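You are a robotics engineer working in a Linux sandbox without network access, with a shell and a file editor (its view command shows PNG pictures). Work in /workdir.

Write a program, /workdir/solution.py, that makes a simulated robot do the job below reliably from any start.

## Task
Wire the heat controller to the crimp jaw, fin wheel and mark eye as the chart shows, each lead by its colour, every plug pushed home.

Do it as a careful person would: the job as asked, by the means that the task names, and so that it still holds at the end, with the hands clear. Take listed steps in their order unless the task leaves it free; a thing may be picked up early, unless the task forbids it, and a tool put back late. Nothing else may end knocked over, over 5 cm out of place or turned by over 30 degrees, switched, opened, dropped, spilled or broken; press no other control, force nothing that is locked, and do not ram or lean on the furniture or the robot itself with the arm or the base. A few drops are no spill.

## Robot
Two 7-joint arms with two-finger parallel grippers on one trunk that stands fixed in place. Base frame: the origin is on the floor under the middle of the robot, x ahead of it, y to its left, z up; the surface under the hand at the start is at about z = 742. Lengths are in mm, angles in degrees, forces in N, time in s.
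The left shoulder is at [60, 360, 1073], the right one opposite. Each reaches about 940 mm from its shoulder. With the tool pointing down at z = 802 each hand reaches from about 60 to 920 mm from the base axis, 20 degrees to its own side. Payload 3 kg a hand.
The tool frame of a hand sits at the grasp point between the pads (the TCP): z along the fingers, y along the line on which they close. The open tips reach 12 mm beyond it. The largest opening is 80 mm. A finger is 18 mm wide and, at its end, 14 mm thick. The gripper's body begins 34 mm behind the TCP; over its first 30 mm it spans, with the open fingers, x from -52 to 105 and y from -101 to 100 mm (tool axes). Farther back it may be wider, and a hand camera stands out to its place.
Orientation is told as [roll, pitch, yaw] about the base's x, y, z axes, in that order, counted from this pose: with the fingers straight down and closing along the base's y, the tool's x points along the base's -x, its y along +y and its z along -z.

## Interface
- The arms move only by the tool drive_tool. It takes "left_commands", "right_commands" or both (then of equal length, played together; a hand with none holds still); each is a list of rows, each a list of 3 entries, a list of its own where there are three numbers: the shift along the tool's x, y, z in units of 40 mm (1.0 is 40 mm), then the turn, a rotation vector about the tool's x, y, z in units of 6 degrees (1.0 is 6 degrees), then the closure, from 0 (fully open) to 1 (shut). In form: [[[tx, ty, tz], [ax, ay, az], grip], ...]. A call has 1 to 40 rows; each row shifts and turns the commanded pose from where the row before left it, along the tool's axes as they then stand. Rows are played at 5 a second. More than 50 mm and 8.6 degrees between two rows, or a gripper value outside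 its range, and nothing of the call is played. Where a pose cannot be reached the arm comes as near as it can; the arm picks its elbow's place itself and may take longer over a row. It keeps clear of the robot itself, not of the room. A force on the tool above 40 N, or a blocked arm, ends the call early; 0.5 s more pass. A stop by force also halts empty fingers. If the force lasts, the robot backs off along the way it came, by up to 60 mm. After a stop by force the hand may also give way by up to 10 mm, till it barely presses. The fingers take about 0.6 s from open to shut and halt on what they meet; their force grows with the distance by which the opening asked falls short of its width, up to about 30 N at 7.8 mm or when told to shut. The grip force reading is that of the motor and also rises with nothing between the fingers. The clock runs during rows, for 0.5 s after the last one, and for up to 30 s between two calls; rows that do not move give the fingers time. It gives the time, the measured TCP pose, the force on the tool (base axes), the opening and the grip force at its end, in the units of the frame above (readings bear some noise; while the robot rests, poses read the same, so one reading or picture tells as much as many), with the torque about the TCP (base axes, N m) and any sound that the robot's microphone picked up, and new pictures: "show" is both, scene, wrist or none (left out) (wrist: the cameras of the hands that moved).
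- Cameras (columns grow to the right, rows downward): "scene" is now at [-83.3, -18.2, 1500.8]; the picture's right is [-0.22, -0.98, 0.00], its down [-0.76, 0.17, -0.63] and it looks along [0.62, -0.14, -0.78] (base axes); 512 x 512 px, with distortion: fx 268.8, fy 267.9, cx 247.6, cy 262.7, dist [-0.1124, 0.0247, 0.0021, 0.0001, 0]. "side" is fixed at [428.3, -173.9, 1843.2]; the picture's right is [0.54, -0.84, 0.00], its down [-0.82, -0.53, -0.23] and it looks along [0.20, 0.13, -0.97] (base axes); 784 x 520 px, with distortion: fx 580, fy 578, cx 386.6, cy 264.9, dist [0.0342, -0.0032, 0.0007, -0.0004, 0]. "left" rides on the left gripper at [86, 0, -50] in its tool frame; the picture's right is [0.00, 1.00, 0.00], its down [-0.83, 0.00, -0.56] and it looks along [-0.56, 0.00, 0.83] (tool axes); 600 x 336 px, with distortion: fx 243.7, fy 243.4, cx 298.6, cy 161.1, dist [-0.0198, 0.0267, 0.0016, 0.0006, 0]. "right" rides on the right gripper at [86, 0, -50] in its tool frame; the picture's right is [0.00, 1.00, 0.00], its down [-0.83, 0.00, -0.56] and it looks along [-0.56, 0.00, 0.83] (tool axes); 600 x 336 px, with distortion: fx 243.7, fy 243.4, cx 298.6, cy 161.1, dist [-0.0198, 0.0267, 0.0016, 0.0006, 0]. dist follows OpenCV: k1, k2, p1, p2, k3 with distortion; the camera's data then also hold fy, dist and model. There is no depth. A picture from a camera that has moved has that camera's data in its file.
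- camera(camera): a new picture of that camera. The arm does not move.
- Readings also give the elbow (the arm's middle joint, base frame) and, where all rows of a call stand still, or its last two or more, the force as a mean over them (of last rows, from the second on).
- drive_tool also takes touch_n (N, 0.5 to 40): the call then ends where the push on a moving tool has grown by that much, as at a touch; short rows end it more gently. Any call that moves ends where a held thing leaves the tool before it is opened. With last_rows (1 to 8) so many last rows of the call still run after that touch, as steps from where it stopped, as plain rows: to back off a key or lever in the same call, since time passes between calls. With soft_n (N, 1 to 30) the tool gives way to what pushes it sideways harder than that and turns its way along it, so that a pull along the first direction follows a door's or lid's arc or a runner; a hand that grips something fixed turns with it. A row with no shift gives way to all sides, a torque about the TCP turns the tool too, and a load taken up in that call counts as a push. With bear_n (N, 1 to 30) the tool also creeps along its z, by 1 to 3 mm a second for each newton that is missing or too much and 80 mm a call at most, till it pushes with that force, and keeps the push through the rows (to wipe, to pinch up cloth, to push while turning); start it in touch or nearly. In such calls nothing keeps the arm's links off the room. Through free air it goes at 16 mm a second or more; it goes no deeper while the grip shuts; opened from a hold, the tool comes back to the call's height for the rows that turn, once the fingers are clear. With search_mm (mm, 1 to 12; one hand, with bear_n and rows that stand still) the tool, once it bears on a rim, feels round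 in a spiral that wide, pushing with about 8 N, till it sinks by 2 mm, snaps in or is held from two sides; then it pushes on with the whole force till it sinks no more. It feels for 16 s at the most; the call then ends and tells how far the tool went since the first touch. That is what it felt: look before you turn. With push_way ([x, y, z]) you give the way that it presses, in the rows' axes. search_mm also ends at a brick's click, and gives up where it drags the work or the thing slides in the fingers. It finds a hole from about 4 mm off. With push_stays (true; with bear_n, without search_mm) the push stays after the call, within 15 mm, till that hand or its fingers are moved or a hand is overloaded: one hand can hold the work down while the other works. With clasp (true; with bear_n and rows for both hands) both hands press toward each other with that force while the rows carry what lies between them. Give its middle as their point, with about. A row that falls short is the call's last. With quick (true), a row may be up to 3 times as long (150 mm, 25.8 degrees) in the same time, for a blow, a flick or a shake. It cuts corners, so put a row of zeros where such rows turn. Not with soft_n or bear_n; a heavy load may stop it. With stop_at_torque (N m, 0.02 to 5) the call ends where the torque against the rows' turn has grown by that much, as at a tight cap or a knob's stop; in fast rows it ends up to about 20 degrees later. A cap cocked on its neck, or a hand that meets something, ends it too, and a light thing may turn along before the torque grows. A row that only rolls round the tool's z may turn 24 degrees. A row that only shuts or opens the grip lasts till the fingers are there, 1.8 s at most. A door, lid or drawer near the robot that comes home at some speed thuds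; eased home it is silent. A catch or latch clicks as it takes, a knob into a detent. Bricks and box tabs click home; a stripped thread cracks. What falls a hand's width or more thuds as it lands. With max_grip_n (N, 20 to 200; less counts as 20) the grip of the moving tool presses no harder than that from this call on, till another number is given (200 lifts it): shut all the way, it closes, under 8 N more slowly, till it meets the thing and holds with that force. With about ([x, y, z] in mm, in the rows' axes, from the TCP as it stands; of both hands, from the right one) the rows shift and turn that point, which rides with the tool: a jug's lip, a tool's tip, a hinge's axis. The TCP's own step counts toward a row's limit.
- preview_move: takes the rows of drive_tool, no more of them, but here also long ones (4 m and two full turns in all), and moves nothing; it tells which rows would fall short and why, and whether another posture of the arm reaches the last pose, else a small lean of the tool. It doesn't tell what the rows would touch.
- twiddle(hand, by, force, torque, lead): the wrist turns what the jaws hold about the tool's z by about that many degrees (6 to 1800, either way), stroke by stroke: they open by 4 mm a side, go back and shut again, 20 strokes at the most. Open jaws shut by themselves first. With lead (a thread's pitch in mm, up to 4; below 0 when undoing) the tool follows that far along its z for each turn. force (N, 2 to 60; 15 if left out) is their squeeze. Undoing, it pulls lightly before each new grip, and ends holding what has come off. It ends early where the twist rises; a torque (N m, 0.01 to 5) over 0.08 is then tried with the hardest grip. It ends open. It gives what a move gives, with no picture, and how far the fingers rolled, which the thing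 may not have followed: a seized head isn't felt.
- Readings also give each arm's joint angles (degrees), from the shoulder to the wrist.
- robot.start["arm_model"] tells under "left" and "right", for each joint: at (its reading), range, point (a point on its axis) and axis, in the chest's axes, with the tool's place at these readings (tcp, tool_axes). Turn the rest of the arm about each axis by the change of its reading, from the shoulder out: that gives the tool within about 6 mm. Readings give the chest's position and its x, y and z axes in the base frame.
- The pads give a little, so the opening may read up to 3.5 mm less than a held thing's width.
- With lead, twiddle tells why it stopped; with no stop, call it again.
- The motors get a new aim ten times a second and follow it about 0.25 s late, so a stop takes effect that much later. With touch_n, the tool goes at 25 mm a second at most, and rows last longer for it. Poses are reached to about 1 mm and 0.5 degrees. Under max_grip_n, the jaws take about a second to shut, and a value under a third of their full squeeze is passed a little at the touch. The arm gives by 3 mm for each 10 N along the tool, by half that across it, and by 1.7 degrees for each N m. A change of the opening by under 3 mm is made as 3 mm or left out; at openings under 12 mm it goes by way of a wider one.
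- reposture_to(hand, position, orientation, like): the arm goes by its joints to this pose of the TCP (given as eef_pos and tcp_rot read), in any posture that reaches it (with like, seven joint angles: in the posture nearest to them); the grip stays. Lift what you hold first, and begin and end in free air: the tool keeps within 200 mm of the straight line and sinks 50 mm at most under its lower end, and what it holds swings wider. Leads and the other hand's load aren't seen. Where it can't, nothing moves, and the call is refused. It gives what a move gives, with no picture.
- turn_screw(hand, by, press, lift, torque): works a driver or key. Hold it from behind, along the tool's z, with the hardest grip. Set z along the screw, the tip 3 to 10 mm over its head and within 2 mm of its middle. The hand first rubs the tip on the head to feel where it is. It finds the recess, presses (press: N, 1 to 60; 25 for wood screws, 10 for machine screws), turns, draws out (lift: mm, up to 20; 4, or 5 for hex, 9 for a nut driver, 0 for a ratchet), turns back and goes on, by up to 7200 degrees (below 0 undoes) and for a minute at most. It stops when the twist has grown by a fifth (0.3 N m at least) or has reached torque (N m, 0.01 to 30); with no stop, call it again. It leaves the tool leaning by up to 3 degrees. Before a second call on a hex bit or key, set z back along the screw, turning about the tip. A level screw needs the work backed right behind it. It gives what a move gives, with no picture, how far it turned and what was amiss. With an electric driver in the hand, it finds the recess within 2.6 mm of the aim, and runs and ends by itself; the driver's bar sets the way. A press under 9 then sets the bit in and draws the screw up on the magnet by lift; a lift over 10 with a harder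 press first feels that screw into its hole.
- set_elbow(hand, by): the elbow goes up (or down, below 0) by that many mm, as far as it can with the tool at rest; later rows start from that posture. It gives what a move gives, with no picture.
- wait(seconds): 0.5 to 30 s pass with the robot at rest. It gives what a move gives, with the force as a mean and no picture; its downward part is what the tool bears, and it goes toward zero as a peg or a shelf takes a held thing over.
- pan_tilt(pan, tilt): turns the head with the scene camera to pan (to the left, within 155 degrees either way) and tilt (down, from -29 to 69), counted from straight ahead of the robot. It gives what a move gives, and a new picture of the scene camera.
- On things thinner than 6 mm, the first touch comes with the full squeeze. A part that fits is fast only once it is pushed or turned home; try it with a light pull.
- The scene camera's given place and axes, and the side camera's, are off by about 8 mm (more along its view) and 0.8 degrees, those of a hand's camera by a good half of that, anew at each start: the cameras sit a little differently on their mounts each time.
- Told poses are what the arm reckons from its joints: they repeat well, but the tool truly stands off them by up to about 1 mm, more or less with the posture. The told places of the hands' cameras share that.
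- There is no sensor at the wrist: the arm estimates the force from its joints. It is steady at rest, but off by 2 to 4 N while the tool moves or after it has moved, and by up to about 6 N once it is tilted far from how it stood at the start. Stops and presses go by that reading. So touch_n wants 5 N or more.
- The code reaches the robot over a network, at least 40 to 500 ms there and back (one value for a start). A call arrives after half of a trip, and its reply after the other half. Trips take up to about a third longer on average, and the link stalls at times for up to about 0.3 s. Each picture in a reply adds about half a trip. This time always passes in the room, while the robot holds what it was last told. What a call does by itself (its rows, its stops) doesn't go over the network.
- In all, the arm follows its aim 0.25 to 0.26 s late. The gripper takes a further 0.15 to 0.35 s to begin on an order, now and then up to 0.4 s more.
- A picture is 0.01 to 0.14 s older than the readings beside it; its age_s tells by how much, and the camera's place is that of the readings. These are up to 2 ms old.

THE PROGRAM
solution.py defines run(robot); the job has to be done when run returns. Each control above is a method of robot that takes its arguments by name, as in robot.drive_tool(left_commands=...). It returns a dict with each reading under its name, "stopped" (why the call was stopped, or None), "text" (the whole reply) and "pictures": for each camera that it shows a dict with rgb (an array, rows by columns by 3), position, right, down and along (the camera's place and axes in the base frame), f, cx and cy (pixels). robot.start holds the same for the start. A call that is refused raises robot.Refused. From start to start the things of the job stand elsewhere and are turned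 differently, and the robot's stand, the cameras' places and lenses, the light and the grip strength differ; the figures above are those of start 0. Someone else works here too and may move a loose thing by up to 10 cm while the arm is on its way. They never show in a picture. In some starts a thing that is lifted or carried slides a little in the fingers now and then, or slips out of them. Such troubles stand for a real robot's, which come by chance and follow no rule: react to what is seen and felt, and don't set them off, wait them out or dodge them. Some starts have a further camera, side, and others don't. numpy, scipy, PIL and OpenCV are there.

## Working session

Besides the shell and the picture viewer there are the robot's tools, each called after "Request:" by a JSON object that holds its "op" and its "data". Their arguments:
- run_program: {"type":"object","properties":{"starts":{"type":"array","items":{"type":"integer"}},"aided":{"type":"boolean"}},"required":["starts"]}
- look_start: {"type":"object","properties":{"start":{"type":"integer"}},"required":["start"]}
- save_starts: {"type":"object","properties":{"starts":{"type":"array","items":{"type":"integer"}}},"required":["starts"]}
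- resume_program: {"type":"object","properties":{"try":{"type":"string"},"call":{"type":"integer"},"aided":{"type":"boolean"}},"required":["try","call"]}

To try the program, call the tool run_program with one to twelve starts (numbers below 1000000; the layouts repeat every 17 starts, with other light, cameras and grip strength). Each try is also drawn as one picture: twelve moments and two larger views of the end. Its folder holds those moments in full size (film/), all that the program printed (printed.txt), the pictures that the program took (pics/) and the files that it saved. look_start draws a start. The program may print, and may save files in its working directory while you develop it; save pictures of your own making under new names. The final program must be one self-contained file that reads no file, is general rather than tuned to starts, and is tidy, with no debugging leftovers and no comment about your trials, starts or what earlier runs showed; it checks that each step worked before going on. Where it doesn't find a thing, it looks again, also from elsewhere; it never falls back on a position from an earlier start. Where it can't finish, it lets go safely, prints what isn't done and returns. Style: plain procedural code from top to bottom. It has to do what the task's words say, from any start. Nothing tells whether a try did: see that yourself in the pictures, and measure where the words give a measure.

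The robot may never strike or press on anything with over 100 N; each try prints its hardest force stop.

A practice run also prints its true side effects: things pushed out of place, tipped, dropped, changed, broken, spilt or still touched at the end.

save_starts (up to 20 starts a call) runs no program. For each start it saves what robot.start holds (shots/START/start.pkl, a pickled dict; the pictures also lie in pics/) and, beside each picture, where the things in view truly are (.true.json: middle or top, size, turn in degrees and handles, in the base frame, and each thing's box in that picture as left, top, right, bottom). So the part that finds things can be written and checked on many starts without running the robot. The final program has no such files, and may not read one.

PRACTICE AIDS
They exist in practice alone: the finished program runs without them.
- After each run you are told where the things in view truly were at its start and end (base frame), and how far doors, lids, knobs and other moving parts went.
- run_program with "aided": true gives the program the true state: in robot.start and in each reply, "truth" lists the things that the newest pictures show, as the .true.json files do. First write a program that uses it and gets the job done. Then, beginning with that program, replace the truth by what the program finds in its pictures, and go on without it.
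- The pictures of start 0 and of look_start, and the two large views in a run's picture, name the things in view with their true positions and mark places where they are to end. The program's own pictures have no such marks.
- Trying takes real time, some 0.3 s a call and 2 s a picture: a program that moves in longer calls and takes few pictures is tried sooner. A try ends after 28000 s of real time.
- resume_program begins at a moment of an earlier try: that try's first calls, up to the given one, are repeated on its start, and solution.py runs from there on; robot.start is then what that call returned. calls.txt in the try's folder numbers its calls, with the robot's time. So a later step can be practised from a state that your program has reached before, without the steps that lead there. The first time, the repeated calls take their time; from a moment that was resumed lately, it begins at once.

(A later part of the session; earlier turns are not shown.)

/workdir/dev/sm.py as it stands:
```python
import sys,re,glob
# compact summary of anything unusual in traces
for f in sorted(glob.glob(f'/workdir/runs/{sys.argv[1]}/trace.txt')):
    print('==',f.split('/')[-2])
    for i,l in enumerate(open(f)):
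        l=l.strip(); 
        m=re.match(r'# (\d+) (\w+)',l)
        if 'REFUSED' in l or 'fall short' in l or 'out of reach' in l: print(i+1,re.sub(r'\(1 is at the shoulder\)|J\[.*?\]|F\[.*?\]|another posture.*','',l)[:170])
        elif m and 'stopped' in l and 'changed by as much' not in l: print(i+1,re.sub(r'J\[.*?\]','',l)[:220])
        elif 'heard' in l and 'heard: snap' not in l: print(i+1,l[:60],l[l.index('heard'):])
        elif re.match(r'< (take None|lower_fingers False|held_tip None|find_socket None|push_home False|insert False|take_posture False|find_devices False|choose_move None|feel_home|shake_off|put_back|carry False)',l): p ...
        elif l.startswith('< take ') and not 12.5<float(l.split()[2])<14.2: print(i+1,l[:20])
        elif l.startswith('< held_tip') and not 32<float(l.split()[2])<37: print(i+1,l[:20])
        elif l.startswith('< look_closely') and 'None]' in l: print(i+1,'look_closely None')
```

Request:
{"op": "run_program", "data": {"starts": [0,1,5,6,7,11,12,3], "aided": true}}

```text
start 0: the program ran to its end; ended at 1071 s after 417 calls; force stops 0; side effects: none; picture: runs/010_start0/film.png
truly, at the start (base frame, mm): green lead middle [587.0, 57.0, 745.0]; green plug middle [725.0, 96.0, 749.0], turned -95.0 degrees; green plug middle [687.0, -47.0, 749.0], turned -109.0 degrees; red lead middle [610.0, 168.0, 745.0]; red plug middle [710.0, 219.0, 749.0], turned -60.0 degrees; red plug middle [738.0, 198.0, 749.0], turned -101.0 degrees; yellow lead middle [558.0, -414.0, 745.0]; yellow plug middle [682.0, -351.0, 749.0], turned -78.0 degrees; yellow plug middle [683.0, -449.0, 749.0], turned -87.0 degrees; blue lead middle [536.0, -143.0, 745.0]; blue plug middle [667.0, -151.0, 749.0], turned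 -98.0 degrees; blue plug middle [646.0, -201.0, 749.0], turned -103.0 degrees; orange lead middle [461.0, -278.0, 745.0]; orange plug middle [569.0, -240.0, 749.0], turned -104.0 degrees; orange plug middle [598.0, -347.0, 749.0], turned -103.0 degrees
truly, at the end (base frame, mm): green lead middle [615.0, 32.0, 763.0]; green plug middle [739.0, 94.0, 786.0], turned -94.0 degrees; green plug middle [728.0, -60.0, 787.0], turned -95.0 degrees; red lead middle [627.0, 20.0, 769.0]; red plug middle [742.0, 145.0, 787.0], turned -93.0 degrees; red plug middle [724.0, -104.0, 786.0], turned -95.0 degrees; yellow lead middle [642.0, -325.0, 780.0]; yellow plug middle [721.0, -150.0, 787.0], turned -92.0 degrees; yellow plug middle [695.0, -513.0, 787.0], turned -95.0 degrees; blue lead middle [596.0, -295.0, 766.0]; blue plug middle [718.0, -195.0, 786.0], turned -93.0 degrees; blue plug middle [703.0, -410.0, 787.0], turned -95.0 degrees; orange lead middle [590.0, -289.0, 761.0]; orange plug middle [715.0, -239.0, 786.0], turned -94.0 degrees; orange plug middle [706.0, -358.0, 786.0], turned -94.0 degrees
10 seated; sh:yR+ sh:rL+ pl:yR+ pl:oR+ pl:oR+ sh:yR+ pl:bR+ sh:bR+ sh:bR+ pl:bR+ pl:rL+ sh:rL+ sh:rL+ pl:gL+ sh:rL+ pl:rL+ pl:gR+ sh:yR- sh:yR+ pl:yR+

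start 1: the program ran to its end; ended at 1110 s after 452 calls; force stops 0; side effects: none; picture: runs/010_start1/film.png
truly, at the start (base frame, mm): green lead middle [505.0, 38.0, 737.0]; green plug middle [642.0, 85.0, 741.0], turned -94.0 degrees; green plug middle [607.0, -70.0, 741.0], turned -117.0 degrees; red lead middle [596.0, 331.0, 737.0]; red plug middle [741.0, 391.0, 741.0], turned -79.0 degrees; red plug middle [693.0, 244.0, 741.0], turned -93.0 degrees; yellow lead middle [482.0, -285.0, 737.0]; yellow plug middle [584.0, -237.0, 741.0], turned -103.0 degrees; yellow plug middle [626.0, -336.0, 741.0], turned -96.0 degrees; blue lead middle [617.0, 14.0, 737.0]; blue plug middle [741.0, 58.0, 741.0], turned -88.0 degrees; blue plug middle [744.0, -22.0, 741.0], turned -88.0 degrees; orange lead middle [582.0, -206.0, 737.0]; orange plug middle [712.0, -218.0, 741.0], turned -117.0 degrees; orange plug middle [689.0, -251.0, 741.0], turned -81.0 degrees
truly, at the end (base frame, mm): green lead middle [661.0, 112.0, 756.0]; green plug middle [789.0, 172.0, 778.0], turned -97.0 degrees; green plug middle [770.0, 19.0, 778.0], turned -98.0 degrees; red lead middle [673.0, 114.0, 757.0]; red plug middle [795.0, 223.0, 778.0], turned -97.0 degrees; red plug middle [765.0, -26.0, 778.0], turned -97.0 degrees; yellow lead middle [665.0, -242.0, 766.0]; yellow plug middle [759.0, -71.0, 778.0], turned -95.0 degrees; yellow plug middle [716.0, -432.0, 778.0], turned -99.0 degrees; blue lead middle [627.0, -209.0, 760.0]; blue plug middle [754.0, -116.0, 778.0], turned -96.0 degrees; blue plug middle [728.0, -329.0, 778.0], turned -98.0 degrees; orange lead middle [621.0, -214.0, 754.0]; orange plug middle [748.0, -160.0, 779.0],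 turned -97.0 degrees; orange plug middle [735.0, -278.0, 778.0], turned -97.0 degrees
10 seated; sh:yR+ pl:rL+ sh:rL+ pl:yR+ sh:oR+ sh:bR+ pl:oR+ pl:yR+ pl:bR+ sh:bR+ pl:gL+ sh:oR- pl:oR- sh:oR+ pl:bR+ pl:gR+ pl:rL+ pl:oR- pl:oR- sh:oR+ pl:oR+

start 5: the program ran to its end; ended at 1127 s after 417 calls; force stops 0; side effects: none; picture: runs/010_start5/film.png
truly, at the start (base frame, mm): green lead middle [617.0, -11.0, 734.0]; green plug middle [758.0, 12.0, 738.0], turned -94.0 degrees; green plug middle [723.0, -70.0, 738.0], turned -91.0 degrees; red lead middle [743.0, 205.0, 734.0]; red plug middle [857.0, 140.0, 738.0], turned -151.0 degrees; red plug middle [778.0, 71.0, 738.0], turned -141.0 degrees; yellow lead middle [426.0, -350.0, 734.0]; yellow plug middle [565.0, -317.0, 738.0], turned -103.0 degrees; yellow plug middle [534.0, -419.0, 738.0], turned -94.0 degrees; blue lead middle [561.0, -39.0, 735.0]; blue plug middle [692.0, -115.0, 738.0], turned -126.0 degrees; blue plug middle [546.0, -175.0, 738.0], turned -170.0 degrees; orange lead middle [473.0, -352.0, 734.0]; orange plug middle [578.0, -272.0, 738.0], turned -70.0 degrees; orange plug middle [605.0, -347.0, 738.0], turned -70.0 degrees
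truly, at the end (base frame, mm): green lead middle [647.0, -37.0, 750.0]; green plug middle [780.0, 2.0, 775.0], turned -104.0 degrees; green plug middle [742.0, -147.0, 775.0], turned -104.0 degrees; red lead middle [657.0, -43.0, 755.0]; red plug middle [793.0, 52.0, 776.0], turned -104.0 degrees; red plug middle [730.0, -190.0, 775.0], turned -105.0 degrees; yellow lead middle [606.0, -393.0, 767.0]; yellow plug middle [720.0, -234.0, 775.0], turned -104.0 degrees; yellow plug middle [629.0, -587.0, 775.0], turned -106.0 degrees; blue lead middle [571.0, -355.0, 756.0]; blue plug middle [709.0, -278.0, 775.0], turned -104.0 degrees; blue plug middle [655.0, -487.0, 775.0], turned -105.0 degrees; orange lead middle [565.0, -351.0, 750.0]; orange plug middle [698.0, -321.0, 775.0], turned -104.0 degrees; orange plug middle [668.0, -436.0, 775.0], turned -105.0 degrees
10 seated; sh:yR+ pl:oR+ sh:bR+ pl:yR+ pl:yR+ pl:oR+ pl:bR- sh:bR+ pl:bR+ pl:bR- sh:bR+ pl:bR+ pl:rL+ sh:rL+ pl:gL+ sh:gR+ sh:rL+ pl:rL+ pl:gR+

start 6: the program ran to its end; ended at 1602 s after 686 calls; force stops 0; side effects: none; picture: runs/010_start6/film.png
truly, at the start (base frame, mm): green lead middle [534.0, 94.0, 734.0]; green plug middle [658.0, 52.0, 737.0], turned -125.0 degrees; green plug middle [612.0, -12.0, 738.0], turned -127.0 degrees; red lead middle [449.0, 95.0, 733.0]; red plug middle [566.0, 153.0, 737.0], turned -80.0 degrees; red plug middle [582.0, 74.0, 737.0], turned -80.0 degrees; yellow lead middle [364.0, -448.0, 733.0]; yellow plug middle [490.0, -373.0, 737.0], turned -73.0 degrees; yellow plug middle [486.0, -491.0, 737.0], turned -83.0 degrees; blue lead middle [578.0, -51.0, 733.0]; blue plug middle [722.0, 1.0, 737.0], turned -76.0 degrees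; blue plug middle [672.0, -119.0, 737.0], turned -106.0 degrees; orange lead middle [512.0, -368.0, 733.0]; orange plug middle [617.0, -287.0, 737.0], turned -70.0 degrees; orange plug middle [644.0, -363.0, 737.0], turned -70.0 degrees
truly, at the end (base frame, mm): green lead middle [629.0, 74.0, 750.0]; green plug middle [758.0, 116.0, 774.0], turned -101.0 degrees; green plug middle [729.0, -34.0, 775.0], turned -102.0 degrees; red lead middle [614.0, 124.0, 745.0]; red plug middle [768.0, 167.0, 774.0], turned -101.0 degrees; red plug middle [681.0, 52.0, 737.0], turned -81.0 degrees; yellow lead middle [609.0, -290.0, 769.0]; yellow plug middle [712.0, -124.0, 775.0], turned -99.0 degrees; yellow plug middle [645.0, -482.0, 775.0], turned -102.0 degrees; blue lead middle [571.0, -261.0, 757.0]; blue plug middle [704.0, -167.0, 775.0], turned -101.0 degrees; blue plug middle [664.0, -380.0, 775.0], turned -101.0 degrees; orange lead middle [565.0, -250.0, 751.0]; orange plug middle [696.0, -212.0, 775.0], turned -101.0 degrees; orange plug middle [674.0, -329.0, 775.0], turned -101.0 degrees
Not done: the red lead is not plugged into controller 2.
9 seated; sh:bR+ sh:yR+ pl:oR+ pl:yR+ pl:oR+ pl:bR+ sh:bR+ pl:yR+ pl:bR+ pl:gR+ sh:gL+ pl:gL+ sh:rL+ sh:rL+ pl:rL+ sh:rL+ sh:rL- sh:rL+ sh:rL+ sh:rL+ sh:rL+ sh:rL- sh:rL- sh:rL+ sh:rL- sh:rL+ sh:rL- sh:rL+ sh:rL+ sh:rL+ sh:rL+ sh:rL+ sh:rL+ sh:rL+ sh:rL+ sh:rL- sh:rL+ sh:rL+

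start 7: the program ran to its end; ended at 1793 s after 716 calls; force stops 0; side effects: none; picture: runs/010_start7/film.png
truly, at the start (base frame, mm): green lead middle [633.0, -34.0, 743.0]; green plug middle [756.0, 10.0, 747.0], turned -78.0 degrees; green plug middle [754.0, -109.0, 747.0], turned -109.0 degrees; red lead middle [649.0, 116.0, 743.0]; red plug middle [717.0, 210.0, 747.0], turned -59.0 degrees; red plug middle [780.0, 173.0, 747.0], turned -54.0 degrees; yellow lead middle [525.0, -426.0, 743.0]; yellow plug middle [661.0, -506.0, 747.0], turned -129.0 degrees; yellow plug middle [528.0, -547.0, 747.0], turned -145.0 degrees; blue lead middle [566.0, -219.0, 746.0]; blue plug middle [681.0, -126.0, 747.0], turned -67.0 degrees; blue plug middle [672.0, -225.0, 749.0], turned -58.0 degrees; orange lead middle [513.0, -307.0, 743.0]; orange plug middle [637.0, -285.0, 747.0], turned -105.0 degrees; orange plug middle [637.0, -350.0, 747.0], turned -78.0 degrees
truly, at the end (base frame, mm): green lead middle [659.0, -3.0, 760.0]; green plug middle [784.0, 55.0, 784.0], turned -96.0 degrees; green plug middle [769.0, -99.0, 785.0], turned -96.0 degrees; red lead middle [671.0, -7.0, 765.0]; red plug middle [790.0, 106.0, 784.0], turned -96.0 degrees; red plug middle [764.0, -143.0, 784.0], turned -96.0 degrees; yellow lead middle [665.0, -363.0, 774.0]; yellow plug middle [759.0, -189.0, 785.0], turned -94.0 degrees; yellow plug middle [720.0, -550.0, 785.0], turned -98.0 degrees; blue lead middle [640.0, -340.0, 762.0]; blue plug middle [753.0, -233.0, 784.0], turned -95.0 degrees; blue plug middle [731.0, -447.0, 784.0], turned -97.0 degrees; orange lead middle [614.0, -288.0, 766.0]; orange plug middle [749.0, -277.0,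 784.0], turned -96.0 degrees; orange plug middle [628.0, -399.0, 747.0], turned -8.0 degrees
Not done: the orange lead is not plugged into fin wheel heat.
9 seated; sh:gR+ sh:rL+ pl:gL+ pl:rL+ sh:rL+ sh:rL+ pl:oR- pl:bR+ sh:bR+ sh:oR- sh:oR+ sh:oR+ sh:yR+ pl:rR+ sh:oR+ pl:gR+ pl:oR+ pl:bR+ sh:yR+ sh:oR- sh:oR- sh:oR- sh:oR- pl:yR+ pl:yR+ sh:oR- sh:oR- sh:oR- sh:oR- sh:oR- sh:oR- sh:oR- sh:oR- sh:oR- sh:oR- sh:oR- sh:oR- sh:oR- sh:oR+ sh:oR+

start 11: the program ran to its end; ended at 823 s after 312 calls; force stops 0; side effects: none; picture: runs/010_start11/film.png
truly, at the start (base frame, mm): green lead middle [451.0, -110.0, 738.0]; green plug middle [589.0, -68.0, 741.0], turned -77.0 degrees; green plug middle [560.0, -173.0, 741.0], turned -94.0 degrees; red lead middle [498.0, 31.0, 737.0]; red plug middle [623.0, 49.0, 741.0], turned -105.0 degrees; red plug middle [622.0, -16.0, 741.0], turned -90.0 degrees; yellow lead middle [446.0, -514.0, 737.0]; yellow plug middle [567.0, -437.0, 741.0], turned -70.0 degrees; yellow plug middle [564.0, -523.0, 741.0], turned -66.0 degrees; blue lead middle [554.0, -135.0, 740.0]; blue plug middle [692.0, -122.0, 741.0], turned -136.0 degrees; blue plug middle [634.0, -177.0, 741.0], turned -137.0 degrees; orange lead middle [407.0, -191.0, 736.0]; orange plug middle [538.0, -211.0, 741.0], turned -115.0 degrees; orange plug middle [502.0, -282.0, 741.0], turned -121.0 degrees
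truly, at the end (base frame, mm): green lead middle [644.0, -7.0, 756.0]; green plug middle [779.0, 35.0, 779.0], turned -103.0 degrees; green plug middle [741.0, -114.0, 779.0], turned -105.0 degrees; red lead middle [655.0, -10.0, 759.0]; red plug middle [790.0, 86.0, 779.0], turned -104.0 degrees; red plug middle [731.0, -158.0, 780.0], turned -104.0 degrees; yellow lead middle [605.0, -363.0, 772.0]; yellow plug middle [720.0, -202.0, 779.0], turned -102.0 degrees; yellow plug middle [632.0, -555.0, 779.0], turned -106.0 degrees; blue lead middle [575.0, -349.0, 763.0]; blue plug middle [709.0, -245.0, 779.0], turned -104.0 degrees; blue plug middle [657.0, -455.0, 779.0], turned -104.0 degrees; orange lead middle [567.0, -315.0, 755.0]; orange plug middle [698.0, -289.0, 779.0], turned -104.0 degrees; orange plug middle [670.0, -405.0, 779.0], turned -103.0 degrees
10 seated; sh:oR+ sh:yR+ pl:rL+ pl:oR+ pl:yR+ pl:bR+ sh:gR+ pl:gR+ pl:gR+ sh:rR+ pl:bR+ pl:rR+ pl:yR+ pl:oR+

start 12: the program ran to its end; ended at 1149 s after 462 calls; force stops 0; side effects: none; picture: runs/010_start12/film.png
truly, at the start (base frame, mm): green lead middle [449.0, 93.0, 752.0]; green plug middle [544.0, 90.0, 756.0], turned -108.0 degrees; green plug middle [587.0, 92.0, 757.0], turned -119.0 degrees; red lead middle [569.0, 418.0, 752.0]; red plug middle [720.0, 401.0, 756.0], turned -129.0 degrees; red plug middle [611.0, 288.0, 756.0], turned -119.0 degrees; yellow lead middle [523.0, -239.0, 752.0]; yellow plug middle [668.0, -205.0, 756.0], turned -93.0 degrees; yellow plug middle [614.0, -346.0, 756.0], turned -117.0 degrees; blue lead middle [581.0, 72.0, 752.0]; blue plug middle [684.0, 131.0, 756.0], turned -90.0 degrees; blue plug middle [724.0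, 33.0, 756.0], turned -91.0 degrees; orange lead middle [582.0, -36.0, 752.0]; orange plug middle [702.0, -74.0, 756.0], turned -126.0 degrees; orange plug middle [684.0, -118.0, 756.0], turned -120.0 degrees
truly, at the end (base frame, mm): green lead middle [632.0, 206.0, 775.0]; green plug middle [746.0, 115.0, 793.0], turned 89.0 degrees; green plug middle [746.0, 269.0, 794.0], turned 90.0 degrees; red lead middle [639.0, 196.0, 771.0]; red plug middle [748.0, 320.0, 793.0], turned -90.0 degrees; red plug middle [745.0, 70.0, 794.0], turned -91.0 degrees; yellow lead middle [675.0, -157.0, 789.0]; yellow plug middle [746.0, 25.0, 794.0], turned -90.0 degrees; yellow plug middle [743.0, -340.0, 794.0], turned -91.0 degrees; blue lead middle [630.0, -126.0, 774.0]; blue plug middle [746.0, -20.0, 794.0], turned -90.0 degrees; blue plug middle [744.0, -236.0, 793.0], turned -91.0 degrees; orange lead middle [622.0, -125.0, 770.0]; orange plug middle [744.0, -65.0, 794.0], turned -90.0 degrees; orange plug middle [744.0, -184.0, 794.0], turned -90.0 degrees
10 seated; pl:yR+ sh:yR+ pl:bR+ pl:gL- sh:gR+ sh:gR+ sh:gR+ sh:gL+ sh:yR+ pl:gR+ pl:rL+ pl:bL+ pl:rL+ pl:oR+ pl:oR+ sh:yR+ sh:gL+ pl:yR+ sh:gL+ sh:gL+ sh:gL+ pl:gL+

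start 3: the program ran to its end; ended at 1030 s after 366 calls; force stops 0; side effects: none; picture: runs/010_start3/film.png
truly, at the start (base frame, mm): green lead middle [647.0, -57.0, 746.0]; green plug middle [791.0, -54.0, 750.0], turned -111.0 degrees; green plug middle [736.0, -146.0, 750.0], turned -96.0 degrees; red lead middle [704.0, 233.0, 746.0]; red plug middle [842.0, 162.0, 750.0], turned -125.0 degrees; red plug middle [720.0, 112.0, 750.0], turned -140.0 degrees; yellow lead middle [492.0, -525.0, 748.0]; yellow plug middle [598.0, -505.0, 751.0], turned -124.0 degrees; yellow plug middle [616.0, -619.0, 750.0], turned -108.0 degrees; blue lead middle [582.0, -240.0, 746.0]; blue plug middle [695.0, -242.0, 750.0], turned -110.0 degrees; blue plug middle [716.0, -265.0, 750.0], turned -90.0 degrees; orange lead middle [549.0, -405.0, 748.0]; orange plug middle [671.0, -310.0, 750.0], turned -66.0 degrees; orange plug middle [666.0, -443.0, 750.0], turned -91.0 degrees
truly, at the end (base frame, mm): green lead middle [660.0, -48.0, 764.0]; green plug middle [788.0, 7.0, 788.0], turned -98.0 degrees; green plug middle [767.0, -145.0, 788.0], turned -98.0 degrees; red lead middle [672.0, -48.0, 770.0]; red plug middle [796.0, 59.0, 788.0], turned -99.0 degrees; red plug middle [761.0, -189.0, 788.0], turned -99.0 degrees; yellow lead middle [657.0, -407.0, 782.0]; yellow plug middle [755.0, -235.0, 788.0], turned -96.0 degrees; yellow plug middle [703.0, -595.0, 788.0], turned -100.0 degrees; blue lead middle [621.0, -368.0, 766.0]; blue plug middle [748.0, -279.0, 788.0], turned -98.0 degrees; blue plug middle [718.0, -493.0, 788.0], turned -98.0 degrees; orange lead middle [629.0, -415.0, 769.0]; orange plug middle [742.0, -324.0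, 788.0], turned -98.0 degrees; orange plug middle [724.0, -441.0, 788.0], turned -98.0 degrees
10 seated; sh:bR+ sh:gR+ pl:gR+ pl:gR+ pl:rL+ sh:rL+ sh:rL+ sh:rL+ sh:rL+ pl:oR+ pl:oR+ pl:yR+ pl:bR+ pl:yR+ pl:bR+ sh:rL+ pl:rL+
```

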